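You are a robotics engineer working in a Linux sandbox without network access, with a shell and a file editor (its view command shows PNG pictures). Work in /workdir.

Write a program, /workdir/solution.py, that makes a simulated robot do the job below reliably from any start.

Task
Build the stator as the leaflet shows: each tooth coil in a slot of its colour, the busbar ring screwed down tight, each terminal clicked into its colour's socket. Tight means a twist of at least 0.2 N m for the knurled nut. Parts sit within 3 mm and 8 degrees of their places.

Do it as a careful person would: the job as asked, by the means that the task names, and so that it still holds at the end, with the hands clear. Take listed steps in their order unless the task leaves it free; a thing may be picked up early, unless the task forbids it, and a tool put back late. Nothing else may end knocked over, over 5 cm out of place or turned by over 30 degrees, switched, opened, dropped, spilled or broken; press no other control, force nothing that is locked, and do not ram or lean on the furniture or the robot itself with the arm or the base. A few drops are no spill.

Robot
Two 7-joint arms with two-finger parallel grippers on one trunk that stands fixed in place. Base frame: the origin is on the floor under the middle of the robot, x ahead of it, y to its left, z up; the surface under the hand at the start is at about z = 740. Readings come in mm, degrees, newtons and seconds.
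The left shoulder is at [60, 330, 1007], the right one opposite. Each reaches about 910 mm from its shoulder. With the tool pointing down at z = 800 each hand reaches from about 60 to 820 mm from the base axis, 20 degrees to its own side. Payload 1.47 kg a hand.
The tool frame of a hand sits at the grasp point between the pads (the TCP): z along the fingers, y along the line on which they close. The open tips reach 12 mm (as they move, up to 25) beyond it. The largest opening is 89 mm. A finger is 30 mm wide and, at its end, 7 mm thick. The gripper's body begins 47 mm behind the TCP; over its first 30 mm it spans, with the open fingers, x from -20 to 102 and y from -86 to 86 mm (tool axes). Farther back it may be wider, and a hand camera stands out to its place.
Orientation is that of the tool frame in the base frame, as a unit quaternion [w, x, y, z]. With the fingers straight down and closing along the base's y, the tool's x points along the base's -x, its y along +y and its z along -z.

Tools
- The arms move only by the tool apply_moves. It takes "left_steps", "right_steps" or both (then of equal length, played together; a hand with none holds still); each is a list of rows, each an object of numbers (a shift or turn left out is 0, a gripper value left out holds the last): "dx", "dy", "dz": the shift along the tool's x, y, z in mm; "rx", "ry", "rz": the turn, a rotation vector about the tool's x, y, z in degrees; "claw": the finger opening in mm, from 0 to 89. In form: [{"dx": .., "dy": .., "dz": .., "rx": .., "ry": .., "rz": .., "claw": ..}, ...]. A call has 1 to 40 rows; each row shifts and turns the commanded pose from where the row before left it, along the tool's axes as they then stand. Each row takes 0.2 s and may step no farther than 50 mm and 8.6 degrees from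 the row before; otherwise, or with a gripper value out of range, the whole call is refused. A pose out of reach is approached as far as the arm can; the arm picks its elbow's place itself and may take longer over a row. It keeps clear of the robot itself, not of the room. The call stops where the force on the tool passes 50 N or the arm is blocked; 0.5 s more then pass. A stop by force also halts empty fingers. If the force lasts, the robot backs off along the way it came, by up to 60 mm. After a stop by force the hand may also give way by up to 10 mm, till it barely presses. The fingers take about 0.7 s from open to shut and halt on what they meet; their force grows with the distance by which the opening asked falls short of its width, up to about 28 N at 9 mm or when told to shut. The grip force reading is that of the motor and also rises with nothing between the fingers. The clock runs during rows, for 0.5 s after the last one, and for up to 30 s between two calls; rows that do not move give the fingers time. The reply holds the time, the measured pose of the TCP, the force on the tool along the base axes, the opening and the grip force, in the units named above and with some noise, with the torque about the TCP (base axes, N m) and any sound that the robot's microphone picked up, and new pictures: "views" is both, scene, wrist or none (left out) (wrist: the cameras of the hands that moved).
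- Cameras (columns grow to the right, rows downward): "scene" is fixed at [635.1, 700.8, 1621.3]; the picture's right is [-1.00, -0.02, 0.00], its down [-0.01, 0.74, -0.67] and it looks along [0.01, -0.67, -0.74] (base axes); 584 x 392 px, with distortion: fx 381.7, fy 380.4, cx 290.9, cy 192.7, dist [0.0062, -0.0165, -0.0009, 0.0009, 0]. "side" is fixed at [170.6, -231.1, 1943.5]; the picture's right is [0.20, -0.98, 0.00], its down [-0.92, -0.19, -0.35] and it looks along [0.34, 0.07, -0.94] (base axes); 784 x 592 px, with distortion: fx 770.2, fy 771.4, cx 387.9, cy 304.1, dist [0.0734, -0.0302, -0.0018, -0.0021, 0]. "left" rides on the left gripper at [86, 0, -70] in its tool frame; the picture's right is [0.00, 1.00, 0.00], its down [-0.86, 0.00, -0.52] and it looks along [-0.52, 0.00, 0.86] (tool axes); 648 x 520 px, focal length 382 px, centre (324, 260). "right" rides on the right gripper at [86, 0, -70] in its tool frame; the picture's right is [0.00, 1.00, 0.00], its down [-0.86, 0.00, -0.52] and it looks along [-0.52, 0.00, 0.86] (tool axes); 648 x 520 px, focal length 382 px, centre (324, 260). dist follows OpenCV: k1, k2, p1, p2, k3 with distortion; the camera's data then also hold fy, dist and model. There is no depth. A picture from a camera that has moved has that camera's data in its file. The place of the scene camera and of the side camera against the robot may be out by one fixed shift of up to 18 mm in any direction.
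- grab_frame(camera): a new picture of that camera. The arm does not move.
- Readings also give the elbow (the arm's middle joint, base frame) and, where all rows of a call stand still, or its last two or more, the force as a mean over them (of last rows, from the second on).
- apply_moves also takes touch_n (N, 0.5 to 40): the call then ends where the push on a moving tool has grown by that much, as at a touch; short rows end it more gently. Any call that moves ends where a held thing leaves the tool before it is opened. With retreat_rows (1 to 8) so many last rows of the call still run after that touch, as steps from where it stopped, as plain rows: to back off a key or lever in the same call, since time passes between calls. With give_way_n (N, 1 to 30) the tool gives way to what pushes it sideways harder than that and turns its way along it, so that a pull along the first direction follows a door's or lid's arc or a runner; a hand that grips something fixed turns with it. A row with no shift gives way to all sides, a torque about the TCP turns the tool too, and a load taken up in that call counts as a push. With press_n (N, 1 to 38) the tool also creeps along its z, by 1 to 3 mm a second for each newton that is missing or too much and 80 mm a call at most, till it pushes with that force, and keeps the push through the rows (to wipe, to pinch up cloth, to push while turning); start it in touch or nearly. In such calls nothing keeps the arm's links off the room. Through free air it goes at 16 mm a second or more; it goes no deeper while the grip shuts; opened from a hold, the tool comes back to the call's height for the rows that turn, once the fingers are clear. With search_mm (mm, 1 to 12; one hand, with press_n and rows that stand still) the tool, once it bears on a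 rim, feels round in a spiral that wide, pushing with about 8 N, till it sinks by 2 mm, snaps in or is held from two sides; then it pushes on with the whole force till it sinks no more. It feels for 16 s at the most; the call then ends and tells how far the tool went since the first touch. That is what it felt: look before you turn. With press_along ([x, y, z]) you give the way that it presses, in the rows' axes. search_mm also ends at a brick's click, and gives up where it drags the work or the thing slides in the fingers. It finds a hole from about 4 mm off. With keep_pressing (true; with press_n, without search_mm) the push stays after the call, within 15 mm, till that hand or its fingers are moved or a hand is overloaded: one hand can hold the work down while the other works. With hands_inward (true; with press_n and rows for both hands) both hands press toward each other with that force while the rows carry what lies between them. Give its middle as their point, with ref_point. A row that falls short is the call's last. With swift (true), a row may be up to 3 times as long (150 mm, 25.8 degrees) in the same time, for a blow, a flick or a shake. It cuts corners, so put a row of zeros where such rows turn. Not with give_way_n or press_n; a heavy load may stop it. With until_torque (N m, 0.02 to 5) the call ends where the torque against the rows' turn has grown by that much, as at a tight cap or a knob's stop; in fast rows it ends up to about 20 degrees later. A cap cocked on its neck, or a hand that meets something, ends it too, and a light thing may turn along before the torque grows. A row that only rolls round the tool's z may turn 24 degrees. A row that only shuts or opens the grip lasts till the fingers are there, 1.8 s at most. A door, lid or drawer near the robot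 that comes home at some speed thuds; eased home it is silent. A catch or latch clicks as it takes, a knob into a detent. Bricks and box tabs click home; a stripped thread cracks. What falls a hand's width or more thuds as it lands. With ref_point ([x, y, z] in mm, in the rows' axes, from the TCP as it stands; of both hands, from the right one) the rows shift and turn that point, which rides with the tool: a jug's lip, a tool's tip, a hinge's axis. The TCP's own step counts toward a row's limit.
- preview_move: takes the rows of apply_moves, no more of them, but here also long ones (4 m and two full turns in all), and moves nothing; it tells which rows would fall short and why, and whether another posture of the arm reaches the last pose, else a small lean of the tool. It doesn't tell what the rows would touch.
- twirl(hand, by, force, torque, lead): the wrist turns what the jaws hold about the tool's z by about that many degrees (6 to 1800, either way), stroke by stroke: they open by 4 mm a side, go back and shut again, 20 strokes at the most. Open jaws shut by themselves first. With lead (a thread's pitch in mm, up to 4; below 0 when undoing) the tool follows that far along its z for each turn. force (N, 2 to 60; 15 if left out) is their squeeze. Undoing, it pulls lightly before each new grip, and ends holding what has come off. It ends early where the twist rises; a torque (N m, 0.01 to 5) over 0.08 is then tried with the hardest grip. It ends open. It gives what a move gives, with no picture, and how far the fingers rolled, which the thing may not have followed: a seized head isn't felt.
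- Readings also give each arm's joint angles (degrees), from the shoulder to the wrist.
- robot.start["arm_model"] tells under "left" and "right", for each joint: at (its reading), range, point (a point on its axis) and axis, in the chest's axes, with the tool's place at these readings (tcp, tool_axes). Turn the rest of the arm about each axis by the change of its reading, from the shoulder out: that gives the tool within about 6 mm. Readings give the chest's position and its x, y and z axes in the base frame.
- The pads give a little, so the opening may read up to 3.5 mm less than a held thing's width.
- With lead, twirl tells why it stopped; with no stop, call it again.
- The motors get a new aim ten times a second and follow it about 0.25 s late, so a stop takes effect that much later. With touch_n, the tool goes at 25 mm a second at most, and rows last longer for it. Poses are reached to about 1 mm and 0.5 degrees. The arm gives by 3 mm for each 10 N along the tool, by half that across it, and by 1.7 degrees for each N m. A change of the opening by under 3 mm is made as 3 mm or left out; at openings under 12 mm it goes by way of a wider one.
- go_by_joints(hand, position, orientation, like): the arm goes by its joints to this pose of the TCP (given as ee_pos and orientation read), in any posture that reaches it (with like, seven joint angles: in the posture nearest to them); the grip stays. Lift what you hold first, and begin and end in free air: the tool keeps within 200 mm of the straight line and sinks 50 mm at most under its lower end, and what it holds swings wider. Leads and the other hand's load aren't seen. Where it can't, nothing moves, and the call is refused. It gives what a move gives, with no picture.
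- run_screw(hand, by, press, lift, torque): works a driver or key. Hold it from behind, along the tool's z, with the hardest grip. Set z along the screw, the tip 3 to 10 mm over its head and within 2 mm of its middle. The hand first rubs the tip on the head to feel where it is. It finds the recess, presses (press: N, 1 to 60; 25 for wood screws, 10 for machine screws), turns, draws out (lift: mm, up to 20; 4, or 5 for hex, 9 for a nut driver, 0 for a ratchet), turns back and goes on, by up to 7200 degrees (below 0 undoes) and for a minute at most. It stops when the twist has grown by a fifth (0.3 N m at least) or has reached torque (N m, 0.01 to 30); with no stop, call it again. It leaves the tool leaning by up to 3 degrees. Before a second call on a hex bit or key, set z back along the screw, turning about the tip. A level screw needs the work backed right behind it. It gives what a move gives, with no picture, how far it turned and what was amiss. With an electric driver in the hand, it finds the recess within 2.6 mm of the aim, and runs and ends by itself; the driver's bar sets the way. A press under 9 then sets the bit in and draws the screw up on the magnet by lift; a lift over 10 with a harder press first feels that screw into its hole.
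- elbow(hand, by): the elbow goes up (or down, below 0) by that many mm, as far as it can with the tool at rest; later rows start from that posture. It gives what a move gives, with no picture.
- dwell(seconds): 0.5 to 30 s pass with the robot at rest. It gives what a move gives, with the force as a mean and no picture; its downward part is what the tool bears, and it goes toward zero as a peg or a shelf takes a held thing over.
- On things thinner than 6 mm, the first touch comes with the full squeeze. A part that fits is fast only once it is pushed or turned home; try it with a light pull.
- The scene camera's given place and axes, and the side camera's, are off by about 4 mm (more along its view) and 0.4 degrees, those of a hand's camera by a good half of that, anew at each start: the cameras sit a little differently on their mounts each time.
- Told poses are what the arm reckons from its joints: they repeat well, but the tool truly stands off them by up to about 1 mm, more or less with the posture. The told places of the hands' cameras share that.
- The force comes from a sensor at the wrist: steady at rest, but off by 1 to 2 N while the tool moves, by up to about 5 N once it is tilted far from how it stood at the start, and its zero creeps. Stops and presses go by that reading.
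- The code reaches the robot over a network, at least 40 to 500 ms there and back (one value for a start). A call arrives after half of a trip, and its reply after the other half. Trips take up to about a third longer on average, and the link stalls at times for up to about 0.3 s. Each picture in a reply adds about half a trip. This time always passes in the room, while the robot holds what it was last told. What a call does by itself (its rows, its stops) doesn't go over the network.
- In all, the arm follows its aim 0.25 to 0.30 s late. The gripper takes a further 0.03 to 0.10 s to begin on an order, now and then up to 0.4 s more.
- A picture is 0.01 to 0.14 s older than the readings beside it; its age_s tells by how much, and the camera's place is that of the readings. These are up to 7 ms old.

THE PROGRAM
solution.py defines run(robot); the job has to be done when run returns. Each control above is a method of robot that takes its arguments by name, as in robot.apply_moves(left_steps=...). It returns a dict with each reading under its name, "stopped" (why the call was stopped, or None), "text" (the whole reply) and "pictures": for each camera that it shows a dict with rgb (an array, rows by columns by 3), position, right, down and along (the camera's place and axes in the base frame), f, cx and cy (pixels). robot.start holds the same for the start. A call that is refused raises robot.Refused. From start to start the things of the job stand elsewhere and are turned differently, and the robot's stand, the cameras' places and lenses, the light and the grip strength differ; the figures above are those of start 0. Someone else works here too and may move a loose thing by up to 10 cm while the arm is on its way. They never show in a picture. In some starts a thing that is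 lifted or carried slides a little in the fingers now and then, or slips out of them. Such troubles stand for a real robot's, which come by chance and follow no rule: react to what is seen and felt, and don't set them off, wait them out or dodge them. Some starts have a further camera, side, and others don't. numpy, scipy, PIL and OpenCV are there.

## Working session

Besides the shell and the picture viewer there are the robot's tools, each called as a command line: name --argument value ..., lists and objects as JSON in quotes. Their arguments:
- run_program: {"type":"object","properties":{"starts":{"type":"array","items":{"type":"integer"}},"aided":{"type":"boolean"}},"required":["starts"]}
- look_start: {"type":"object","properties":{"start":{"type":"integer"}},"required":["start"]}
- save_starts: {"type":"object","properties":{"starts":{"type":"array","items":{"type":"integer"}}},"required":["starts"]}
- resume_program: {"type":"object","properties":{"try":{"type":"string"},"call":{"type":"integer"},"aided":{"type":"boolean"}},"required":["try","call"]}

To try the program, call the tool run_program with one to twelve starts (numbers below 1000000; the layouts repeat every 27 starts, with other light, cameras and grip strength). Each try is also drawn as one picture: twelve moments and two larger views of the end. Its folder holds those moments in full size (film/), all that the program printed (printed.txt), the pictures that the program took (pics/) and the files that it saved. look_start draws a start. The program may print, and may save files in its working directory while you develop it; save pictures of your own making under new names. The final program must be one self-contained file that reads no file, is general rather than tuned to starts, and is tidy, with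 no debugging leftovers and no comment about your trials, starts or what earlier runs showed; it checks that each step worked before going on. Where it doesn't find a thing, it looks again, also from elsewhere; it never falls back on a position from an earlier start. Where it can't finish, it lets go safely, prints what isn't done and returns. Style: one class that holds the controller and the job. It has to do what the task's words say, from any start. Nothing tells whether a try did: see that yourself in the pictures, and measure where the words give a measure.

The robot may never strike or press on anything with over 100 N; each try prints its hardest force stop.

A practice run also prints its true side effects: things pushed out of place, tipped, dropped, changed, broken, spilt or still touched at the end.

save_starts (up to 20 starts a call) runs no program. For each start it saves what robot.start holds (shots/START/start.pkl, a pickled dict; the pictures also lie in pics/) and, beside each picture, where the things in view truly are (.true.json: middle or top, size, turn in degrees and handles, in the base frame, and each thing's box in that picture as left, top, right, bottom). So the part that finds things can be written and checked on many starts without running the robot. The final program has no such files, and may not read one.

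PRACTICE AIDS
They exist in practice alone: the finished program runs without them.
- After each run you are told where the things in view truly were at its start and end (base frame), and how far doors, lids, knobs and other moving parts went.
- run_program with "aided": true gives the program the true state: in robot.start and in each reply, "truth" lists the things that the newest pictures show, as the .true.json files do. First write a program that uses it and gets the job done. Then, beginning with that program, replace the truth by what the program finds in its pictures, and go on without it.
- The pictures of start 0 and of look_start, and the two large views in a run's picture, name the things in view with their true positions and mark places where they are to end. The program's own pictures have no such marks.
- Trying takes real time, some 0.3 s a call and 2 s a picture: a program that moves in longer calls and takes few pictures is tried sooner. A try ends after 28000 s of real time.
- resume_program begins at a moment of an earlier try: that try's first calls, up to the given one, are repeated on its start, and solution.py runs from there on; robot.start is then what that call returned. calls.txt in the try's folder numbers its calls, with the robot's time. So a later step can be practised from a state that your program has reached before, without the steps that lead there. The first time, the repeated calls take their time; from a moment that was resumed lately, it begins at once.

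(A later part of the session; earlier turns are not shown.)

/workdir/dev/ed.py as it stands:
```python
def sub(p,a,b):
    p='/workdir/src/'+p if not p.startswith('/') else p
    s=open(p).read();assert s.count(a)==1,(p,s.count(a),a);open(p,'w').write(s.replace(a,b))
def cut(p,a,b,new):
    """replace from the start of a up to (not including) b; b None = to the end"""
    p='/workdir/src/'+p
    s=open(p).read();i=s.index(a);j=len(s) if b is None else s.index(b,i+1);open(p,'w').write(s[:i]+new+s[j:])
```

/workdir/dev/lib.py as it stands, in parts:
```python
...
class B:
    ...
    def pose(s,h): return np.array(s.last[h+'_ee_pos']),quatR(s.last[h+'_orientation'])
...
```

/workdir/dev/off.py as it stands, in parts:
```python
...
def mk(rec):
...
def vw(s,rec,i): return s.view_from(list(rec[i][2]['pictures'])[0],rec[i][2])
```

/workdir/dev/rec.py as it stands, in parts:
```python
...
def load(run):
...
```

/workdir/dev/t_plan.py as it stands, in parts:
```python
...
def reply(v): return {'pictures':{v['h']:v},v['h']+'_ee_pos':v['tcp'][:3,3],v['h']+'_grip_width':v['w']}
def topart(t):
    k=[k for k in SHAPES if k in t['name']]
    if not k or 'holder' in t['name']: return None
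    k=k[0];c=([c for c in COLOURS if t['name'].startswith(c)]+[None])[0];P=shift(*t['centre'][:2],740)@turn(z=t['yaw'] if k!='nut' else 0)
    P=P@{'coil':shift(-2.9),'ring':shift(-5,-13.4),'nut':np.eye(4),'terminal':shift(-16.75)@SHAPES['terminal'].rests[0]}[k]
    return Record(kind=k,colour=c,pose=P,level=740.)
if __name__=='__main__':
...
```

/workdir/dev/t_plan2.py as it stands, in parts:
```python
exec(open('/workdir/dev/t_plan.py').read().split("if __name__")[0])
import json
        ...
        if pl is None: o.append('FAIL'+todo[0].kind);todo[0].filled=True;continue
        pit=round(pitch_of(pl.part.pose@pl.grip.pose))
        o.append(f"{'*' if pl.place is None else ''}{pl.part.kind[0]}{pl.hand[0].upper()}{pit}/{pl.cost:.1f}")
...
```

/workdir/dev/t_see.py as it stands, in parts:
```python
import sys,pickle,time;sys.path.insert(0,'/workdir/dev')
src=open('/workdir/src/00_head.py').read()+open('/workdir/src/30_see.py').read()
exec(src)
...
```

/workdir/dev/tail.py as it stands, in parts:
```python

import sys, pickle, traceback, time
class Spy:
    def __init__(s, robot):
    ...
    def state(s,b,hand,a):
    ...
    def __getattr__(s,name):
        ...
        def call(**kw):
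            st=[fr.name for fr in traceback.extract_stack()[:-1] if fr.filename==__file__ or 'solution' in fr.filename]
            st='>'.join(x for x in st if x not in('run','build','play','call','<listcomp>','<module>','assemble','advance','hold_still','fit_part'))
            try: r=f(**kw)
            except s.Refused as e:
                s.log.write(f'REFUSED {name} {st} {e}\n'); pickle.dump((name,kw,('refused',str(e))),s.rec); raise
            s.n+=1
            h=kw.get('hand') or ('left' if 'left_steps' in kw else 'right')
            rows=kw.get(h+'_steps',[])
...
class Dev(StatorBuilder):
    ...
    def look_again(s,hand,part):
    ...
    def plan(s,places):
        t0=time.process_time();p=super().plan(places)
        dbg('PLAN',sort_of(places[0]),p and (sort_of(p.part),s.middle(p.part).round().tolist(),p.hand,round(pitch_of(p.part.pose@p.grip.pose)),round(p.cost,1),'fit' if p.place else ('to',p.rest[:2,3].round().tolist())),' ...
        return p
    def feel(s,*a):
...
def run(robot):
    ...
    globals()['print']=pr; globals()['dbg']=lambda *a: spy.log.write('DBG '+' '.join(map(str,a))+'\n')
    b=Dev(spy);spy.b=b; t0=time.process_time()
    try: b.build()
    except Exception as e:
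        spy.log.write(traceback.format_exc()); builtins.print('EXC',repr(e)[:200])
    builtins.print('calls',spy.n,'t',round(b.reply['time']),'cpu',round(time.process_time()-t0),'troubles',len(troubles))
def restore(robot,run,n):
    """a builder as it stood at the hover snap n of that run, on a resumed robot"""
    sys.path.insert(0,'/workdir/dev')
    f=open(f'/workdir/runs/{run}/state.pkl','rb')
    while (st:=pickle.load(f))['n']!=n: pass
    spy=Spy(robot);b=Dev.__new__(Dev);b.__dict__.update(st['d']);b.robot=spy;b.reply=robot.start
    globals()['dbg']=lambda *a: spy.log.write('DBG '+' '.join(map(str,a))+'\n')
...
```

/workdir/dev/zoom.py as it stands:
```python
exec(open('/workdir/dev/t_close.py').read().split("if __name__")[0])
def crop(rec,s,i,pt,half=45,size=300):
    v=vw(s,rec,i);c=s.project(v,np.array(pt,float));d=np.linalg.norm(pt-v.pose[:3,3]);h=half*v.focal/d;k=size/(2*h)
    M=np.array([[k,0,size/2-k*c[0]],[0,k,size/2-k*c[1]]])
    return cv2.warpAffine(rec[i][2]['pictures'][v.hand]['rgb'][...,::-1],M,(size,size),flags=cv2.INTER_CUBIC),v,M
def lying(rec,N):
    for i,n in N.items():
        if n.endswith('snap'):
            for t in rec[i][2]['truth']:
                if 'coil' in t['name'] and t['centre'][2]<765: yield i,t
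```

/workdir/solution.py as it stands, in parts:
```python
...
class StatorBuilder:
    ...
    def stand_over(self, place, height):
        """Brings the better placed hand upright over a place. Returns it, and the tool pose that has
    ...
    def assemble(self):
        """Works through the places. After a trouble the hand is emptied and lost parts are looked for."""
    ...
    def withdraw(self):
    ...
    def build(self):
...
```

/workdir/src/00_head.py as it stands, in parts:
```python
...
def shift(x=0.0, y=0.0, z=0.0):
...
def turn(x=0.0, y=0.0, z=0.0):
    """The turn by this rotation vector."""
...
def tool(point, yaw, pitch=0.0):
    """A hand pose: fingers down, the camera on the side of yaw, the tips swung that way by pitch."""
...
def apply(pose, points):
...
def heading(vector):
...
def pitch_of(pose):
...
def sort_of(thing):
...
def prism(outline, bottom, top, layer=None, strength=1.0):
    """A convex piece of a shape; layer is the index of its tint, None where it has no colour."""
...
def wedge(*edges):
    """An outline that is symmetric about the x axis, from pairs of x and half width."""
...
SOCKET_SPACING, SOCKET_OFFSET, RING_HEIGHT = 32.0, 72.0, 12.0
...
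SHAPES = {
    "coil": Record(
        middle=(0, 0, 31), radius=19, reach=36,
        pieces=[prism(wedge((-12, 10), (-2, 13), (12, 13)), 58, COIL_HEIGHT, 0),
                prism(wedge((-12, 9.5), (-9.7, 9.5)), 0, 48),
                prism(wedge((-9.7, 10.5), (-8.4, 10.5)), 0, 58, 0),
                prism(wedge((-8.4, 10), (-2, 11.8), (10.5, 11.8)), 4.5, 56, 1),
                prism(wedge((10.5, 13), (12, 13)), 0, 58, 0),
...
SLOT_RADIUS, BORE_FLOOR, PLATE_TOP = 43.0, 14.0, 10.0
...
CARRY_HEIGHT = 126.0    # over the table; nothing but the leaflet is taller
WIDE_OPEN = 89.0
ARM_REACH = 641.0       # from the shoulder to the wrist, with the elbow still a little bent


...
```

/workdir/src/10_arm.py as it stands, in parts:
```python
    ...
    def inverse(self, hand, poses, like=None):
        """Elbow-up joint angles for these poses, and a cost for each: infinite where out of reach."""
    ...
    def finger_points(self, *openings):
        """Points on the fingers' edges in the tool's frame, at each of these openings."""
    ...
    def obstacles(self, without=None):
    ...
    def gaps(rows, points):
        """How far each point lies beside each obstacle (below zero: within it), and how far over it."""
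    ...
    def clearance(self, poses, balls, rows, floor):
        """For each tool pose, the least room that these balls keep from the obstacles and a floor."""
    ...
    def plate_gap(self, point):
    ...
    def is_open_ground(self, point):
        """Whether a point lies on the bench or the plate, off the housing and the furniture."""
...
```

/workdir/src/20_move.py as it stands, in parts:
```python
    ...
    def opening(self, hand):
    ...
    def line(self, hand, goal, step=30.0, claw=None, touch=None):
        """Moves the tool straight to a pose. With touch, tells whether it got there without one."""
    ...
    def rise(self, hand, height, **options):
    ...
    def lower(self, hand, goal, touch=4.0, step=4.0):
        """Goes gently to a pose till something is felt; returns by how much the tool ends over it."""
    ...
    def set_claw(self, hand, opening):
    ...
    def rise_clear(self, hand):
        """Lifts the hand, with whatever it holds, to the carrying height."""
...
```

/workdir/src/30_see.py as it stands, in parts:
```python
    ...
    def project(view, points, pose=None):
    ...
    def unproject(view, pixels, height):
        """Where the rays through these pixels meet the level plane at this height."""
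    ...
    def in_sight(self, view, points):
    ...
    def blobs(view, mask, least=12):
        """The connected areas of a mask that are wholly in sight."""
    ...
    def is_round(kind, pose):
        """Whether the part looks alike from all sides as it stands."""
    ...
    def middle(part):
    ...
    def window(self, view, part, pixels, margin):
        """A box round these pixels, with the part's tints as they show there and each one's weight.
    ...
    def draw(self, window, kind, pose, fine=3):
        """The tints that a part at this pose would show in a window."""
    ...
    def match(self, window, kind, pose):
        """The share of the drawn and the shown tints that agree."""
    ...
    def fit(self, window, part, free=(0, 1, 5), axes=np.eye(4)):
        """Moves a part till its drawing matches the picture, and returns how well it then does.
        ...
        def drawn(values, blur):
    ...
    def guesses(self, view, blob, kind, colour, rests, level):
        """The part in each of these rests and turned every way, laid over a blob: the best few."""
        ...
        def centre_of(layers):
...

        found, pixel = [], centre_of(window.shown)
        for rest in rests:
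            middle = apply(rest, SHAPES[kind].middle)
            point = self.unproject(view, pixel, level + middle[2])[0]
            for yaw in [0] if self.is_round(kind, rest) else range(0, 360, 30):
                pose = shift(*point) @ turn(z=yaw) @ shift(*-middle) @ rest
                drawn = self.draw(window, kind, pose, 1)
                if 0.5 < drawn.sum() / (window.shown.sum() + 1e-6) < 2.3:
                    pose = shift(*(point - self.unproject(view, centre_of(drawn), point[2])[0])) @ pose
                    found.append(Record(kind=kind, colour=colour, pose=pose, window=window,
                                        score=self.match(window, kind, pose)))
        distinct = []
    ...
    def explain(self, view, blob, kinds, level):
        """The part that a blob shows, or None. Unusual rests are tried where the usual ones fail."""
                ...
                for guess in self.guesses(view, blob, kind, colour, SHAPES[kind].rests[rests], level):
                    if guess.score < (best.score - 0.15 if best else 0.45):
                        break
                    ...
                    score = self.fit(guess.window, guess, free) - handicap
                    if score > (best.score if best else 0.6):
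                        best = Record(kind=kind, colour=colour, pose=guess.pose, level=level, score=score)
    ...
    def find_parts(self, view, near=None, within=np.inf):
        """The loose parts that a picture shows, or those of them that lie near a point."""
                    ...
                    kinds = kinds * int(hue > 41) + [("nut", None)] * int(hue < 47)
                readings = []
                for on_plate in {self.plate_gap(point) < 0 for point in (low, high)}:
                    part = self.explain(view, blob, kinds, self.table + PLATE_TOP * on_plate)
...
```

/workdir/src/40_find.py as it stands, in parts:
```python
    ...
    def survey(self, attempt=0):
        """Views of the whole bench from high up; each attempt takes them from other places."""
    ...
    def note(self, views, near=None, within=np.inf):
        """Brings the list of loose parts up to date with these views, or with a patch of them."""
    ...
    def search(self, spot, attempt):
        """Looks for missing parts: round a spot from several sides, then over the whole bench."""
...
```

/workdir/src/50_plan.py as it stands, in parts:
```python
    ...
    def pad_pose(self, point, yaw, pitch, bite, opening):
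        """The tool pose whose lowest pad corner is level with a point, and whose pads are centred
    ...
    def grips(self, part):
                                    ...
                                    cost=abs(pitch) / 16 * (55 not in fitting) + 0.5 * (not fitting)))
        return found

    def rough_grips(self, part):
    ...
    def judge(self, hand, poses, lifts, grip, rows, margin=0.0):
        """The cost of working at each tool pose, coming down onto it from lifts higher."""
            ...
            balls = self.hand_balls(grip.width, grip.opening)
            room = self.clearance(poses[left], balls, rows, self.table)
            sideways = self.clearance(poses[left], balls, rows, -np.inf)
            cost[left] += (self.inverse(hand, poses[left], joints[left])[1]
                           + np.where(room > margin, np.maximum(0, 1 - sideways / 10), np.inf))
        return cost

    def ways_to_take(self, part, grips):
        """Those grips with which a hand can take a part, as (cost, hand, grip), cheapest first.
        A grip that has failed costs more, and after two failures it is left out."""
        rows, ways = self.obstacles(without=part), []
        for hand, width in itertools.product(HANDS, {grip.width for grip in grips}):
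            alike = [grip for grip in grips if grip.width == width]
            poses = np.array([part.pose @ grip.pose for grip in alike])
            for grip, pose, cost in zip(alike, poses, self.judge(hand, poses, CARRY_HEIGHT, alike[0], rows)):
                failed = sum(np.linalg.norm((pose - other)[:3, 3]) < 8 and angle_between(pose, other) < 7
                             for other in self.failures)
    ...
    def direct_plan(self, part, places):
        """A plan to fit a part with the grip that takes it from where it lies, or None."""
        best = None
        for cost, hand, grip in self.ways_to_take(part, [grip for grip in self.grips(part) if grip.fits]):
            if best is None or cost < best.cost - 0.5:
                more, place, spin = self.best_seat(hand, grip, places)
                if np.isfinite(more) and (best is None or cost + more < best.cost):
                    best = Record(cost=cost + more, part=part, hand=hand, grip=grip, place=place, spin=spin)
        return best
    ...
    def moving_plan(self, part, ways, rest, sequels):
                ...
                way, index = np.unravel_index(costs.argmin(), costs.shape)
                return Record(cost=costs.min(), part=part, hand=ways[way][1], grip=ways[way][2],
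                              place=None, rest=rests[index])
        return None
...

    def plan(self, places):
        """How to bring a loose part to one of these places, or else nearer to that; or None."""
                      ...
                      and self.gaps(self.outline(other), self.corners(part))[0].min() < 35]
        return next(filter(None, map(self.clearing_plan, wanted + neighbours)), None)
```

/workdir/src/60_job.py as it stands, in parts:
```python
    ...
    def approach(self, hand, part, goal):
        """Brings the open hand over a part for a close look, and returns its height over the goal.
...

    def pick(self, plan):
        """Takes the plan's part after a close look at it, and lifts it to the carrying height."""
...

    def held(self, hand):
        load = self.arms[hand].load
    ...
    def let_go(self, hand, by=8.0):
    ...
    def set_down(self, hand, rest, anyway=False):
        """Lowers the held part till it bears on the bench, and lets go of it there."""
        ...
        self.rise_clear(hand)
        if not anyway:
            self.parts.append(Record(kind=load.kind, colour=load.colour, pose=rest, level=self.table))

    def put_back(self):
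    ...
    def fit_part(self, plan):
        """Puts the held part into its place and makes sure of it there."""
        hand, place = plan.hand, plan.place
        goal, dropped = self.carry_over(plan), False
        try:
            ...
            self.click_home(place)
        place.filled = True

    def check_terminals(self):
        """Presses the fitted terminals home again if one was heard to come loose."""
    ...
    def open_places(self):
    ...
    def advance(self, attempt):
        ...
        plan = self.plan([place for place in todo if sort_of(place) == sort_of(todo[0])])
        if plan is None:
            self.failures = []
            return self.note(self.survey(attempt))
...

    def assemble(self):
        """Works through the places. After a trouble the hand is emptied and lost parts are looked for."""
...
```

View /tmp/m.png

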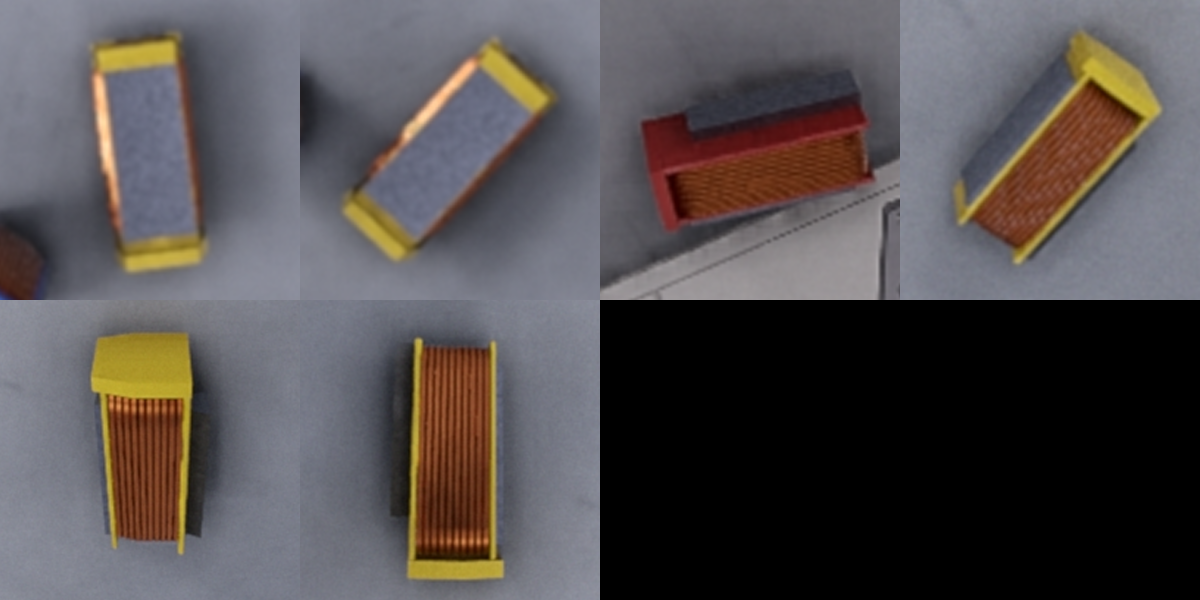

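```bash
cd /workdir; cat > dev/t_close.py <<'E'
exec(open('/workdir/dev/off.py').read())
def states(run):
    f=open(f'/workdir/runs/{run}/state.pkl','rb');o=[]
    while True:
        try:o.append(pickle.load(f))
        except EOFError: return o
def restored(rec,st):
    s=mk(rec);s.__dict__.update(st['d']);return s
def names(run): return {int(l.split()[0]):l.split()[3] for l in open(f'/workdir/runs/{run}/log.txt') if l[0].isdigit()}
def runs(pats): return [d.split('/')[-1] for p in pats for d in sorted(glob.glob(f'/workdir/runs/{p}*'))]
CEN={'coil':(2.9,0,31),'ring':(5,13.4,6),'nut':(0,0,7),'terminal':(0,0,16.75)}
if __name__=='__main__':
  E={};t0=time.time()
  for run in runs(sys.argv[1:]):
    rec=load(run);N=names(run)
    for st in states(run):
        i=st['n']+1
        if not st['a'] or i not in N: continue
        s=restored(rec,st);old=st['a'][0];v=vw(s,rec,i)
        T=[t for t in rec[i][2]['truth'] if old.kind in t['name'] and 'holder' not in t['name'] and (old.colour or '') in t['name'] and np.linalg.norm(t['centre']-s.middle(old))<25]
        if not T: continue
        t=T[0];key=old.kind+('_lying' if old.kind=='coil' and t['tilt']>20 else '')
        P=[p for p in s.find_parts(v,np.array(t['centre']),50) if sort_of(p)==sort_of(old) and np.linalg.norm(apply(p.pose,CEN[p.kind])-t['centre'])<15]
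        if not P: print('MISS',run,i,t['name'],t['centre']);continue
        p=P[0];e=apply(p.pose,CEN[p.kind])-t['centre'];e=apply(turn(z=-heading(v.tool[:3,0])),e)
        dy=0 if key in('nut','coil_lying') else (heading(p.pose[:3,2 if p.kind=='terminal' else 0])-t['yaw']+180)%360-180
        if abs(dy)>4 or np.abs(e[:2]).max()>2.6: print('BAD',run,i,t['name'],e.round(1),round(dy),round(p.score,2),t['tilt'])
        else: E.setdefault(key,[]).append((*e[:2],dy,p.score))
  for k,e in E.items(): e=np.array(e);print(k,len(e),'mean',e.mean(0).round(2),'sd',e.std(0).round(2),'min',e[:,3].min().round(2))
  print(round(time.time()-t0))
E
cat > dev/t_lying.py <<'E'
exec(open('/workdir/dev/zoom.py').read())
for run in runs(sys.argv[1:]):
    rec=load(run);s=restored(rec,states(run)[0]);o=[]
    for i,t in list(lying(rec,names(run)))[:12]:
        v=vw(s,rec,i);c=np.array(t['centre'])
        if not s.in_sight(v,c+[(a,b,0) for a in(-30,30) for b in (-30,30)]).all(): continue
        P=[p for p in s.find_parts(v,c,50) if np.linalg.norm(s.middle(p)-c)<35]
        o.append(f"{i}/{np.linalg.norm(c-v.pose[:3,3]):.0f}:"+(','.join(f"{p.kind[0]}{p.score:.2f} e{np.linalg.norm((apply(p.pose,CEN[p.kind])-c)[:2]):.1f} up{p.pose[2,:3].round().astype(int).tolist()} z{heading(p.pose[:3,2]):.0f}".replace(', ','') for p in P) or '-'))
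    if o: print(run,' | '.join(o))
E
python3 dev/t_close.py 016 017 & python3 dev/t_lying.py 016 017; wait
python3 - <<'E'
import sys;sys.path.insert(0,'dev')
from ed import *
sub('00_head.py','''prism(wedge((-12, 9.5), (-9.7, 9.5)), 0, 48),
                prism(wedge((-9.7, 10.5), (-8.4, 10.5)), 0, 58, 0),
                prism(wedge((-8.4, 10), (-2, 11.8), (10.5, 11.8)), 4.5, 56, 1),''','''prism(wedge((-12, 10), (-9.7, 10.3)), 5.5, 54),
                prism(wedge((-9.7, 10.5), (-8.4, 10.5)), 0, 58, 0),
                prism(wedge((-8.4, 10), (-2, 12.3), (10.5, 12.3)), 3, 56.5, 1),''')
E
echo; python3 dev/t_close.py 016 017 & python3 dev/t_lying.py 016 017; wait
```

```text
016_start28 102/337:c0.75 e2.1 up[0-10] z-105 | 112/556:c0.75 e0.8 up[0-10] z-105 | 121/513:c0.78 e2.5 up[0-10] z-104
017_start36 113/321:- | 115/321:- | 118/321:- | 137/458:-
017_start43 203/307:c0.76 e1.5 up[0-10] z109 | 206/169:c0.77 e2.7 up[010] z111 | 211/191:c0.75 e3.1 up[010] z110
BAD 016_start33 353 yellow terminal [-0.1 -0.5 -0.3] 90 0.92 90
BAD 016_start39 316 blue terminal [ 0.1 -0.3 -1.2] -90 0.94 90
BAD 016_start39 352 yellow terminal [ 0.4 -1.3 -1.2] -90 0.95 90
BAD 016_start40 344 blue terminal [ 0.3  0.4 -1.5] 90 0.94 90
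BAD 016_start40 386 yellow terminal [ 0.4  0.1 -1.5] 90 0.93 90
BAD 016_start40 401 yellow terminal [ 0.6  0.2 -1.5] -90 0.93 90
BAD 016_start40 439 red terminal [ 0.8  0.7 -1.5] 90 0.95 90
BAD 017_start28 354 blue terminal [-0.1  0.  -0.7] 90 0.94 90
BAD 017_start37 382 blue terminal [ 0.3  0.2 -1.3] -91 0.94 90
BAD 017_start37 399 blue terminal [ 0.6  0.5 -1.3] -89 0.94 90
BAD 017_start37 455 yellow terminal [-0.4 -1.  -1.3] -90 0.92 90
BAD 017_start38 333 blue terminal [ 0.2 -0.1 -0.9] 90 0.95 90
BAD 017_start38 389 red terminal [ 0.8  0.5 -0.9] -90 0.94 90
BAD 017_start41 357 yellow terminal [-0.6  1.3  0.5] -89 0.94 90
BAD 017_start42 349 blue terminal [ 0.5 -0.6 -0.3] 90 0.93 90
BAD 017_start42 384 yellow terminal [-0.1 -0.3 -0.3] -90 0.95 90
BAD 017_start42 421 red terminal [ 0.1 -0.7 -0.3] 90 0.93 90
BAD 017_start43 206 yellow tooth coil [-0.2  2.7  0.5] 0 0.77 90
BAD 017_start43 211 yellow tooth coil [-1.2 -2.8  0.5] 0 0.75 90
BAD 017_start43 449 yellow terminal [-0.8  0.6 -0. ] -91 0.93 90
coil 112 mean [ 0.08 -0.05  0.07  0.88] sd [0.57 0.54 0.44 0.03] min 0.73
ring 12 mean [-0.1   0.25  0.18  0.86] sd [0.62 0.67 0.28 0.02] min 0.83
nut 23 mean [0.11 0.04 0.   0.94] sd [0.56 0.51 0.   0.01] min 0.9
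terminal 32 mean [ 0.17 -0.16  0.05  0.93] sd [0.74 0.62 0.36 0.02] min 0.88
31

016_start28 102/337:c0.76 e2.0 up[0-10] z-105 | 112/556:c0.74 e0.7 up[0-10] z-105 | 121/513:c0.77 e2.3 up[0-10] z-104
017_start36 113/321:- | 115/321:- | 118/321:- | 137/458:-
017_start43 203/307:c0.76 e1.3 up[0-10] z110 | 206/169:c0.76 e2.7 up[010] z111 | 211/191:c0.77 e3.0 up[010] z110
BAD 016_start33 353 yellow terminal [-0.1 -0.5 -0.3] 90 0.92 90
BAD 016_start39 316 blue terminal [ 0.1 -0.3 -1.2] -90 0.94 90
BAD 016_start39 352 yellow terminal [ 0.4 -1.3 -1.2] -90 0.95 90
BAD 016_start40 344 blue terminal [ 0.3  0.4 -1.5] 90 0.94 90
BAD 016_start40 386 yellow terminal [ 0.4  0.1 -1.5] 90 0.93 90
BAD 016_start40 401 yellow terminal [ 0.6  0.2 -1.5] -90 0.93 90
BAD 016_start40 439 red terminal [ 0.8  0.7 -1.5] 90 0.95 90
BAD 017_start28 354 blue terminal [-0.1  0.  -0.7] 90 0.94 90
BAD 017_start37 382 blue terminal [ 0.3  0.2 -1.3] -91 0.94 90
BAD 017_start37 399 blue terminal [ 0.6  0.5 -1.3] -89 0.94 90
BAD 017_start37 455 yellow terminal [-0.4 -1.  -1.3] -90 0.92 90
BAD 017_start38 333 blue terminal [ 0.2 -0.1 -0.9] 90 0.95 90
BAD 017_start38 389 red terminal [ 0.8  0.5 -0.9] -90 0.94 90
BAD 017_start41 357 yellow terminal [-0.6  1.3  0.5] -89 0.94 90
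BAD 017_start42 349 blue terminal [ 0.5 -0.6 -0.3] 90 0.93 90
BAD 017_start42 384 yellow terminal [-0.1 -0.3 -0.3] -90 0.95 90
BAD 017_start42 421 red terminal [ 0.1 -0.7 -0.3] 90 0.93 90
BAD 017_start43 206 yellow tooth coil [-0.1  2.7  0.5] 0 0.76 90
BAD 017_start43 211 yellow tooth coil [-0.9 -2.8  0.5] 0 0.77 90
BAD 017_start43 449 yellow terminal [-0.8  0.6 -0. ] -91 0.93 90
coil 112 mean [ 0.06 -0.05  0.09  0.88] sd [0.57 0.55 0.46 0.04] min 0.72
ring 12 mean [-0.1   0.25  0.18  0.86] sd [0.62 0.67 0.28 0.02] min 0.83
nut 23 mean [0.11 0.04 0.   0.94] sd [0.56 0.51 0.   0.01] min 0.9
terminal 32 mean [ 0.17 -0.16  0.05  0.93] sd [0.74 0.62 0.36 0.02] min 0.88
31
```

```bash
cd /workdir; sed -i "s/        if abs(dy)>4 or/        if key=='terminal': dy=(dy+45)%90-45\n        if abs(dy)>4 or/" dev/t_close.py; cat > /tmp/c.py <<'E'
exec(open('/workdir/dev/zoom.py').read())
ims=[]
for run,i,c,rest in (('017_start36',113,(640,-186,755),4),('017_start36',118,(640,-186,755),4),('017_start43',211,(705,561,753),2),('017_start43',206,(705,561,753),2)):
    rec=load(run);s=restored(rec,states(run)[0]);v=vw(s,rec,i);c=np.array(c,float);best=None
    part=Record(kind='coil',colour='yellow')
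    W=s.window(v,part,s.project(v,c+[(a,b,0) for a in(-32,32) for b in (-32,32)]),0)
    for yaw in range(0,360,15):
        P=turn(z=yaw)@SHAPES['coil'].rests[rest];P=shift(*(c-apply(P,CEN['coil']))[:2],s.table)@P
        m=s.match(W,'coil',P)
        if best is None or m>best[0]: best=m,P
    part.pose=best[1];print(run,i,round(best[0],2),round(s.fit(W,part),2))
    r=lambda x:cv2.resize((np.clip(x,0,1)*255).astype(np.uint8),(290,290),interpolation=cv2.INTER_NEAREST)
    ims.append(np.vstack([r(W.shown),r(s.draw(W,'coil',part.pose))]))
    if i<150:
        tint=v.tints['brass']+v.tints['copper']*(v.owner==1)
        for b in s.blobs(v,cv2.morphologyEx(tint,cv2.MORPH_CLOSE,np.ones((3,3)))>0.5,20):
            if np.linalg.norm(b.pixel-s.project(v,c))<60: print('  blob',b.box,b.area,np.median(v.hue[(v.cores[1]>0)&(b.labels==b.label)]),[[round(g.score,2) for g in s.guesses(v,b,'coil','yellow',[r],s.table)] for r in SHAPES['coil'].rests])
cv2.imwrite('/tmp/m.png',np.hstack(ims))
E
python3 /tmp/c.py
```

```text
017_start36 113 0.44 0.59
  blob [313 294  43  87] 1332 45.995068 [[0.02, 0.02, 0.02, 0.02], [0.13, 0.13, 0.07, 0.06], [0.14, 0.13, 0.08, 0.08], [0.14, 0.12, 0.02, 0.01], [0.37, 0.1, 0.04, 0.02]]
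017_start36 118 0.44 0.62
  blob [347 268  85  69] 1307 46.196968 [[0.02, 0.02, 0.01, 0.01], [0.14, 0.13, 0.07, 0.07], [0.14, 0.12, 0.1, 0.09], [0.13, 0.1, 0.01, 0.01], [0.36, 0.1, 0.04, 0.02]]
017_start43 211 0.7 0.86
017_start43 206 0.76 0.86
```

View /tmp/m.png

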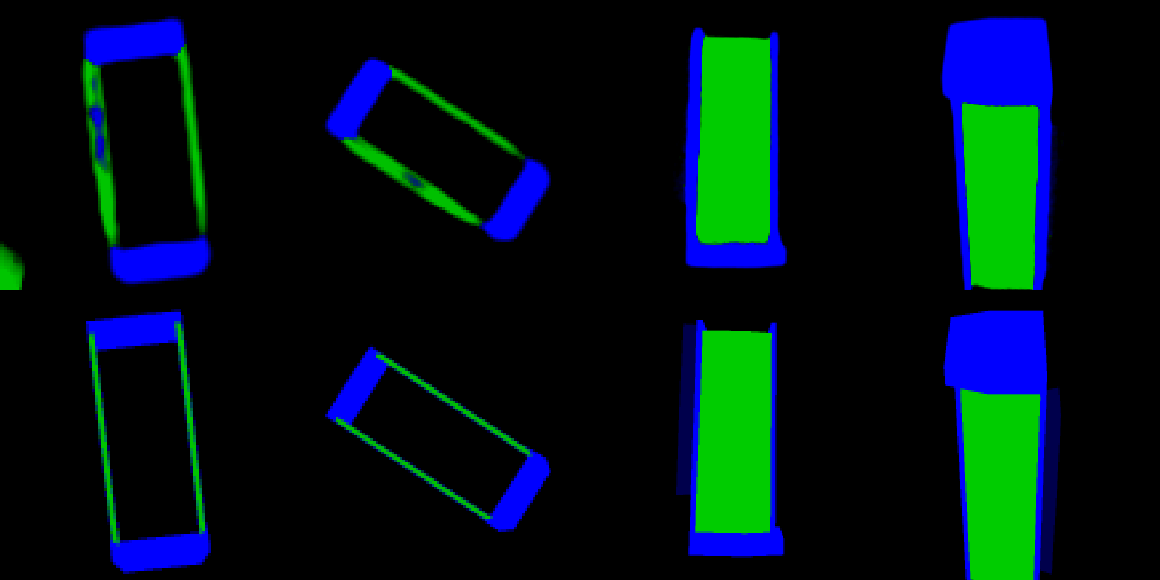

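```bash
cd /workdir; python3 - <<'E'
import sys;sys.path.insert(0,'dev')
from ed import *
sub('30_see.py','''        found, pixel = [], centre_of(window.shown)
        for rest in rests:
            middle = apply(rest, SHAPES[kind].middle)
            point = self.unproject(view, pixel, level + middle[2])[0]
            for yaw in [0] if self.is_round(kind, rest) else range(0, 360, 30):
''','''        found, pixel = [], centre_of(window.shown)
        spread = self.unproject(view, np.argwhere(own)[:, ::-1] + window.corner, level + 20)[:, :2]
        lengthwise = heading(np.linalg.eigh(np.cov(spread.T))[1][:, 1])
        for rest in rests:
            middle = apply(rest, SHAPES[kind].middle)
            point = self.unproject(view, pixel, level + middle[2])[0]
            yaws = [0] if self.is_round(kind, rest) else range(0, 360, 30)
            if kind == "coil" and abs(rest[2, 2]) < 0.5:
                yaws = lengthwise - heading(rest[:3, 2]) + np.array([0, 180])
            for yaw in yaws:
''')
sub('30_see.py','if 0.5 < drawn.sum() /','if 0.4 < drawn.sum() /')
sub('30_see.py','''(best.score - 0.15 if best else 0.45):''','''(best.score - 0.2 if best else 0.3):''')
sub('30_see.py','''(best.score if best else 0.6):''','''(best.score if best else 0.45):''')
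cut('30_see.py','''                readings = []
''','''        return found
''','''                readings = [self.explain(view, blob, kinds, self.table + PLATE_TOP * on_plate)
                            for on_plate in {self.plate_gap(point) < 0 for point in (low, high)}]
                readings = [part for part in readings if part and self.is_open_ground(self.middle(part))]
                found += sorted(readings, key=lambda part: -part.score - (
                    (self.plate_gap(self.middle(part)) < -2) == (part.level > self.table)))[:1]
''')
# planner
sub('50_plan.py','''        best = None
        for cost, hand, grip in self.ways_to_take(part, [grip for grip in self.grips(part) if grip.fits]):
''','''        best = None
        grips = [grip for grip in self.grips(part) if grip.fits and part.score > SURE_MATCH]
        for cost, hand, grip in self.ways_to_take(part, grips):
''')
sub('50_plan.py','''best = Record(cost=cost + more, part=part, hand=hand, grip=grip, place=place, spin=spin)''',
'''best = Record(action=self.fit_part, cost=cost + more, part=part, hand=hand, grip=grip,
                                  place=place, spin=spin)''')
sub('50_plan.py','''Record(cost=costs.min(), part=part, hand=ways[way][1], grip=ways[way][2],
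                              place=None, rest=rests[index])''','''Record(action=self.move_part, cost=costs.min(), part=part, hand=ways[way][1],
                              grip=ways[way][2], rest=rests[index])''')
sub('50_plan.py','''    def plan(self, places):''','''    def dragging_plan(self, part):
        """A plan to draw a part along under the shut fingertips, to where a grip reaches it; or None."""
        corners, rows = self.corners(part), self.obstacles(without=part)
        top = apply(part.pose, (0, 48, RING_HEIGHT)) if part.kind == "ring" else np.r_[
            self.middle(part)[:2], corners[:, 2].max()]
        touches = [Record(pose=np.linalg.inv(part.pose) @ self.pad_pose(top, yaw, pitch, 1.0, 0),
                          width=0, opening=0, cost=abs(pitch) / 30)
                   for yaw in range(0, 360, 20) for pitch in (0, 20, -20, 35, -35, 50)]
        ways, walls = self.ways_to_take(part, touches)[:12], [row for row in rows if row[6] > part.level + 3]
        rolls = part.kind in ("nut", "terminal") and not self.is_round(part.kind, part.pose)
        slides = [length * turn(z=heading(part.pose[:3, 2]) * rolls + way)[:3, 0]
                  for length in (40, 75, 110, 150) for way in range(0, 360, 20)]
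        slides.sort(key=lambda slide: np.linalg.norm(slide) + rolls * 5 * np.linalg.norm(np.cross(slide, part.pose[:3, 2])))
        for slide in slides if ways else ():
            path = np.linspace(0, 1, 9)[:, None] * slide
            room = self.gaps(walls, corners + path[:, None])[0].min((1, 2))
            end = Record(kind=part.kind, pose=shift(*slide) @ part.pose, level=part.level)
            if room.min() < min(room[0], 0) - 1.5 or not self.ways_to_take(end, self.grips(end), part, 3.0):
                continue
            for _, hand, grip in ways:
                poses = np.array([shift(*step) @ part.pose @ grip.pose for step in path])
                if np.isfinite(self.judge(hand, poses, CARRY_HEIGHT, grip, rows)).all():
                    return Record(action=self.drag_part, part=part, hand=hand, grip=grip, slide=slide)
        return None

    def plan(self, places):''')
sub('50_plan.py','''        return next(filter(None, map(self.clearing_plan, wanted + neighbours)), None)''',
'''        return next(filter(None, itertools.chain(map(self.clearing_plan, wanted + neighbours),
                                                 map(self.dragging_plan, wanted))), None)''')
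sub('50_plan.py','''    def ways_to_take(self, part, grips):''','''    def ways_to_take(self, part, grips, instead_of=None, margin=0.0):''')
sub('50_plan.py','''        rows, ways = self.obstacles(without=part), []
''','''        rows, ways = self.obstacles(without=instead_of or part), []
''')
sub('50_plan.py','''            for grip, pose, cost in zip(alike, poses, self.judge(hand, poses, CARRY_HEIGHT, alike[0], rows)):
''','''            for grip, pose, cost in zip(alike, poses, self.judge(hand, poses, CARRY_HEIGHT, alike[0], rows, margin)):
''')
sub('50_plan.py','''            room = self.clearance(poses[left], balls, rows, self.table)
            sideways = self.clearance(poses[left], balls, rows, -np.inf)
            cost[left] += (self.inverse(hand, poses[left], joints[left])[1]
                           + np.where(room > margin, np.maximum(0, 1 - sideways / 10), np.inf))''','''            room = self.clearance(poses[left], balls, rows, -np.inf)
            free = (room > margin) & (self.clearance(poses[left], balls, [], self.table) > 0)
            cost[left] += (self.inverse(hand, poses[left], joints[left])[1]
                           + np.where(free, np.maximum(0, 1 - room / 10), np.inf))''')
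sub('00_head.py','''WIDE_OPEN = 89.0
''','''WIDE_OPEN = 89.0
SURE_MATCH = 0.62       # a part is fitted only where its drawing matches the picture this well
''')
cut('60_job.py','    def pick(self','    def held(','''    def come_down(self, plan):
        """Lowers the fingers to the plan's part after a close look at it. Returns the part as then
        seen, and by how much the fingers stopped short."""
        hand, grip = plan.hand, plan.grip
        self.failures.append(plan.part.pose @ grip.pose)
        hover = self.approach(hand, plan.part, plan.part.pose @ grip.pose)
        part = self.look_again(hand, plan.part)
        goal = part.pose @ grip.pose
        if np.isinf(self.judge(hand, goal[None], hover, grip, self.obstacles(without=part), -1.0)[0]):
            raise RuntimeError(f"the chosen grip does not reach the {part.kind}")
        if plan.action == self.fit_part and part.score < SURE_MATCH:
            raise RuntimeError(f"the {part.kind} is not seen clearly enough to be fitted")
        self.parts = [other for other in self.parts if other is not part]
        over = self.corners(part)[:, 2].max() + 12 - apply(goal, self.finger_points(grip.opening))[:, 2].min()
        self.line(hand, shift(z=hover) @ goal, claw=grip.opening)
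        self.line(hand, shift(z=min(hover, over)) @ goal)
        return part, self.lower(hand, goal)

    def pick(self, plan):
        """Takes the plan's part and lifts it to the carrying height."""
        hand, grip, arm = plan.hand, plan.grip, self.arms[plan.hand]
        part, short = self.come_down(plan)
        if short > (3 if plan.action == self.fit_part else 5):
            raise RuntimeError(f"a finger met something on its way down to the {part.kind}")
        if self.reply["stopped"]:
            self.rise(hand, 1.0)
        self.set_claw(hand, 0)
        width = self.opening(hand)
        if width > 5 and (plan.action != self.fit_part or abs(width - grip.width) < 2.5):
            arm.load = Record(kind=part.kind, colour=part.colour, width=width, source=part.pose,
                              grip=np.linalg.inv(part.pose) @ arm.aim)
        if not (arm.load and self.rise(hand, 12, touch=10)):
            self.let_go(hand, grip.opening - width)
            raise RuntimeError(f"the fingers did not get a proper hold of the {part.kind}")
        self.rise_clear(hand)

''')
sub('60_job.py','''        if not anyway:
            self.parts.append(Record(kind=load.kind, colour=load.colour, pose=rest, level=self.table))
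''','''
    def move_part(self, plan):
        self.pick(plan)
        self.set_down(plan.hand, plan.rest)
        self.parts.append(Record(kind=plan.part.kind, colour=plan.part.colour, pose=plan.rest,
                                 level=self.table, score=1.0))

    def drag_part(self, plan):
        hand = plan.hand
        part, _ = self.come_down(plan)
        if not self.reply["stopped"]:
            self.lower(hand, shift(z=-8) @ self.arms[hand].aim, touch=2.0, step=2.0)
        self.rise(hand, -DRAG_DEPTH)
        self.line(hand, shift(*plan.slide) @ self.arms[hand].aim, step=5.0, touch=15)
        self.rise(hand, 15, step=3.0)
        self.search(self.middle(part) + plan.slide, 0)
''')
sub('00_head.py','''WIDE_OPEN = 89.0
''','''WIDE_OPEN = 89.0
DRAG_DEPTH = 3.0        # past the first touch; the arm's give makes that a push of about 4 N
''')
sub('60_job.py','''        """Puts the held part into its place and makes sure of it there."""
        hand, place = plan.hand, plan.place
''','''        """Takes a part, puts it into its place and makes sure of it there."""
        hand, place = plan.hand, plan.place
        self.pick(plan)
''')
sub('60_job.py','''        place.filled = True

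    def check''','''        place.filled, self.failures = True, []

    def check''')
cut('60_job.py','        if plan is None:\n','    def assemble','''        if plan:
            plan.action(plan)
        else:
            self.failures = []
            self.note(self.survey(attempt))

''')
sub('/workdir/dev/tail.py',"round(p.cost,1),'fit' if p.place else ('to',p.rest[:2,3].round().tolist()))","round(getattr(p,'cost',0),1),'s',round(p.part.score,2),'fit' if hasattr(p,'place') else ('to',p.rest[:2,3].round().tolist()) if hasattr(p,'rest') else ('drag',p.slide.round().tolist()))")
sub('/workdir/dev/tail.py',"'hold_still','fit_part'","'hold_still','fit_part','come_down'")
sub('/workdir/dev/t_plan.py',"pose=P,level=740.)","pose=P,level=740.,score=1)")
sub('/workdir/dev/t_plan2.py',"        pit=round(","        pl.place=getattr(pl,'place',None)\n        if hasattr(pl,'slide'): pl.rest=shift(*pl.slide)@pl.part.pose;pl.cost=99\n        pit=round(")
E
dev/mk.sh;python3 dev/t_close.py 016 017 & python3 dev/t_lying.py 016 017; wait; cat > /tmp/d.py <<'E'
exec(open('/workdir/dev/t_close.py').read().split("if __name__")[0])
run='017_start44';rec=load(run);S=states(run);s=restored(rec,S[-1]);s.failures=[]
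s.note([vw(s,rec,S[-1]['n']+1)])
t0=time.time();pl=s.plan(s.open_places()[:1]);q=pl.part.pose@pl.grip.pose;print(s.middle(pl.part),pl.hand,heading(q[:3,0]),pitch_of(q),pl.action.__name__,getattr(pl,'slide',0),time.time()-t0,S[-1]['n'],[x['n'] for x in S[-4:]])
E
python3 /tmp/d.py
```

```text
1512 solution.py
016_start28 102/337:c0.76 e2.0 up[0-10] z-105 | 112/556:c0.74 e0.8 up[0-10] z-105 | 121/513:c0.77 e2.3 up[0-10] z-104
017_start36 113/321:c0.58 e0.9 up[-100] z-158 | 115/321:c0.57 e0.7 up[-100] z-158 | 118/321:c0.58 e1.0 up[-100] z-158 | 137/458:c0.56 e1.6 up[-100] z-159
017_start43 203/307:c0.77 e1.3 up[0-10] z110 | 206/169:c0.81 e0.7 up[0-10] z109 | 211/191:c0.82 e1.1 up[0-10] z109
coil 112 mean [ 0.06 -0.05  0.09  0.88] sd [0.57 0.55 0.46 0.04] min 0.72
ring 12 mean [-0.1   0.25  0.18  0.86] sd [0.62 0.67 0.28 0.02] min 0.83
nut 23 mean [0.11 0.04 0.   0.94] sd [0.56 0.51 0.   0.01] min 0.9
terminal 50 mean [ 0.16 -0.11  0.05  0.93] sd [0.65 0.63 0.38 0.02] min 0.88
coil_lying 2 mean [-0.48 -0.04  0.    0.82] sd [0.43 0.65 0.   0.  ] min 0.81
34
[ 6.94288486e+02 -3.54918081e-01  7.48627557e+02] left 80.0 -35.0 drag_part [-0.16063131 74.99982798  0.        ] 0.8093023300170898 554 [377, 418, 459, 554]
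```

```bash
cd /workdir; python3 - <<'E'
s=open('/workdir/dev/tail.py').read()
s=s.replace("""    b=Dev(spy);spy.b=b; t0=time.process_time()
    try: b.build()
""","""    b=Dev(spy);spy.b=b; t0=time.process_time()
    try:
        if 'RESUME' in globals():
            f=open(f'/workdir/runs/{RESUME[0]}/state.pkl','rb')
            while (st:=pickle.load(f))['n']!=RESUME[1]: pass
            b.__dict__.update(st['d']);b.failures=[]
            for a in b.arms.values(): a.parked=False
            if 'before' in globals(): before(b)
            b.assemble();b.withdraw();print('open',len(b.open_places()))
        else: b.build()
""")
s=s[:s.index('def restore(')]
s=s.replace("import sys, pickle, traceback, time","import sys, pickle, traceback, time\nRefused=KeyError")
open('/workdir/dev/tail.py','w').write(s)
E
cat > dev/mk.sh <<'E'
#!/bin/sh
cd /workdir
if [ "$1" = final ]; then cat src/*.py > solution.py; else cat src/*.py dev/tail.py > solution.py; fi
if [ "$1" = resume ]; then echo "RESUME=('$2',$3)" >> solution.py; [ -n "$4" ] && cat "$4" >> solution.py; fi
if [ "$1" = with ]; then cat "$2" >> solution.py; fi
python3 -m py_compile solution.py && wc -l solution.py
E
cat > /tmp/x.py <<'E'
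def before(b):
    for xy in ((-75,90),(-92,106)):
        pl=Record(kind='plate',pose=shift(*xy,10))
        h,pose=b.stand_over(pl,100)
        print('plate',xy,b.feel(h,pl,(0,0,0),4)+10);b.rise_clear(h)
E
dev/mk.sh resume 017_start44 377 /tmp/x.py; grep -c REFUSED runs/017_start44/log.txt
```

```text
1519 solution.py
0
```

resume_program --try "017_start44" --call 377 --aided true

```text
start 44: the program crashed; ended at 995 s after 0 calls; force stops 0; side effects: none; picture: runs/018_start44/film.png
truly, at the start (base frame, mm): red tooth coil middle [486.0, 391.0, 771.0], turned -106.0 degrees; yellow tooth coil middle [772.0, -68.0, 771.0], turned 39.0 degrees; blue tooth coil middle [862.0, 293.0, 771.0], turned -102.0 degrees; red tooth coil middle [746.0, -9.0, 771.0], turned -81.0 degrees; yellow tooth coil middle [721.0, 388.0, 771.0], turned 31.0 degrees; blue tooth coil middle [393.0, 89.0, 771.0], turned 88.0 degrees; red tooth coil middle [601.0, 449.0, 771.0], turned 58.0 degrees; yellow tooth coil middle [483.0, 335.0, 771.0], turned 117.0 degrees; blue tooth coil middle [468.0, -280.0, 771.0], turned -60.0 degrees; busbar ring middle [651.0, -326.0, 746.0], turned -92.0 degrees; knurled nut middle [387.0, 22.0, 747.0], turned -51.0 degrees; knurled nut middle [775.0, 68.0, 747.0], turned 167.0 degrees; red terminal middle [662.0, 390.0, 747.0], turned -171.0 degrees; yellow terminal middle [621.0, 234.0, 747.0], turned -61.0 degrees; blue terminal middle [695.0, 0.0, 747.0], turned -90.0 degrees; terminal holder middle [715.0, 210.0, 747.0], turned -90.0 degrees
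truly, at the end (base frame, mm): red tooth coil middle [557.0, -91.0, 785.0], turned -120.0 degrees; yellow tooth coil middle [588.0, -96.0, 785.0], turned -81.0 degrees; blue tooth coil middle [536.0, -66.0, 785.0], turned -160.0 degrees; red tooth coil middle [626.0, -50.0, 785.0], turned 0.0 degrees; yellow tooth coil middle [537.0, -34.0, 785.0], turned 160.0 degrees; blue tooth coil middle [588.0, -5.0, 785.0], turned 80.0 degrees; red tooth coil middle [557.0, -10.0, 785.0], turned 119.0 degrees; yellow tooth coil middle [616.0, -20.0, 785.0], turned 39.0 degrees; blue tooth coil middle [615.0, -80.0, 785.0], turned -39.0 degrees; busbar ring middle [594.0, -55.0, 822.0], turned -90.0 degrees; knurled nut middle [580.0, 40.0, 835.0], turned -93.0 degrees; knurled nut middle [580.0, -150.0, 835.0], turned -97.0 degrees; red terminal middle [662.0, 390.0, 747.0], turned -171.0 degrees; yellow terminal middle [621.0, 234.0, 747.0], turned -61.0 degrees; blue terminal middle [695.0, 0.0, 747.0], turned -90.0 degrees; terminal holder middle [715.0, 210.0, 747.0], turned -90.0 degrees
Traceback (most recent call last):
  File "solution.py", line 1501, in run
    b=Dev(spy);spy.b=b; t0=time.process_time()
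  File "solution.py", line 144, in __init__
    self.arms = {hand: self.read_arm(hand) for hand in HANDS}
                       ~~~~~~~~~~~~~^^^^^^
  File "solution.py", line 158, in read_arm
    model, picture = start["arm_model"][hand], start["pictures"][hand]
                                               ~~~~~~~~~~~~~~~~~^^^^^^
KeyError: 'left'
```

```bash
cd /workdir; python3 - <<'E'
s=open('/workdir/dev/tail.py').read()
s=s.replace("    b=Dev(spy);spy.b=b;","""    if 'RESUME' in globals(): b=Dev.__new__(Dev);b.robot=spy;b.reply=robot.start;b.troubles=(RuntimeError,robot.Refused)
    else: b=Dev(spy)
    spy.b=b;""")
open('/workdir/dev/tail.py','w').write(s)
E
dev/mk.sh resume 017_start44 377 /tmp/x.py
```

```text
1521 solution.py
```

resume_program --try "017_start44" --call 377 --aided true

```text
start 44: the program ran to its end; ended at 1210 s after 134 calls; force stops 1, the hardest at 50 N; side effects: none; picture: runs/019_start44/film.png
truly, at the start (base frame, mm): red tooth coil middle [486.0, 391.0, 771.0], turned -106.0 degrees; yellow tooth coil middle [772.0, -68.0, 771.0], turned 39.0 degrees; blue tooth coil middle [862.0, 293.0, 771.0], turned -102.0 degrees; red tooth coil middle [746.0, -9.0, 771.0], turned -81.0 degrees; yellow tooth coil middle [721.0, 388.0, 771.0], turned 31.0 degrees; blue tooth coil middle [393.0, 89.0, 771.0], turned 88.0 degrees; red tooth coil middle [601.0, 449.0, 771.0], turned 58.0 degrees; yellow tooth coil middle [483.0, 335.0, 771.0], turned 117.0 degrees; blue tooth coil middle [468.0, -280.0, 771.0], turned -60.0 degrees; busbar ring middle [651.0, -326.0, 746.0], turned -92.0 degrees; knurled nut middle [387.0, 22.0, 747.0], turned -51.0 degrees; knurled nut middle [775.0, 68.0, 747.0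], turned 167.0 degrees; red terminal middle [662.0, 390.0, 747.0], turned -171.0 degrees; yellow terminal middle [621.0, 234.0, 747.0], turned -61.0 degrees; blue terminal middle [695.0, 0.0, 747.0], turned -90.0 degrees; terminal holder middle [715.0, 210.0, 747.0], turned -90.0 degrees
truly, at the end (base frame, mm): red tooth coil middle [557.0, -91.0, 785.0], turned -120.0 degrees; yellow tooth coil middle [588.0, -96.0, 785.0], turned -81.0 degrees; blue tooth coil middle [536.0, -66.0, 785.0], turned -160.0 degrees; red tooth coil middle [626.0, -50.0, 785.0], turned 0.0 degrees; yellow tooth coil middle [537.0, -34.0, 785.0], turned 160.0 degrees; blue tooth coil middle [588.0, -5.0, 785.0], turned 80.0 degrees; red tooth coil middle [557.0, -10.0, 785.0], turned 119.0 degrees; yellow tooth coil middle [616.0, -20.0, 785.0], turned 39.0 degrees; blue tooth coil middle [615.0, -80.0, 785.0], turned -39.0 degrees; busbar ring middle [594.0, -55.0, 822.0], turned -90.0 degrees; knurled nut middle [580.0, 40.0, 835.0], turned -93.0 degrees; knurled nut middle [580.0, -150.0, 835.0], turned -97.0 degrees; red terminal middle [653.0, -18.0, 835.0], turned 111.0 degrees; yellow terminal middle [653.0, -50.0, 835.0], turned 76.0 degrees; blue terminal middle [653.0, -82.0, 835.0], turned -133.0 degrees
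plate (-75, 90) 9.342238305684305
plate (-92, 106) 9.342238305684305
open 0
calls 134 t 1210 cpu 5 troubles 1
```

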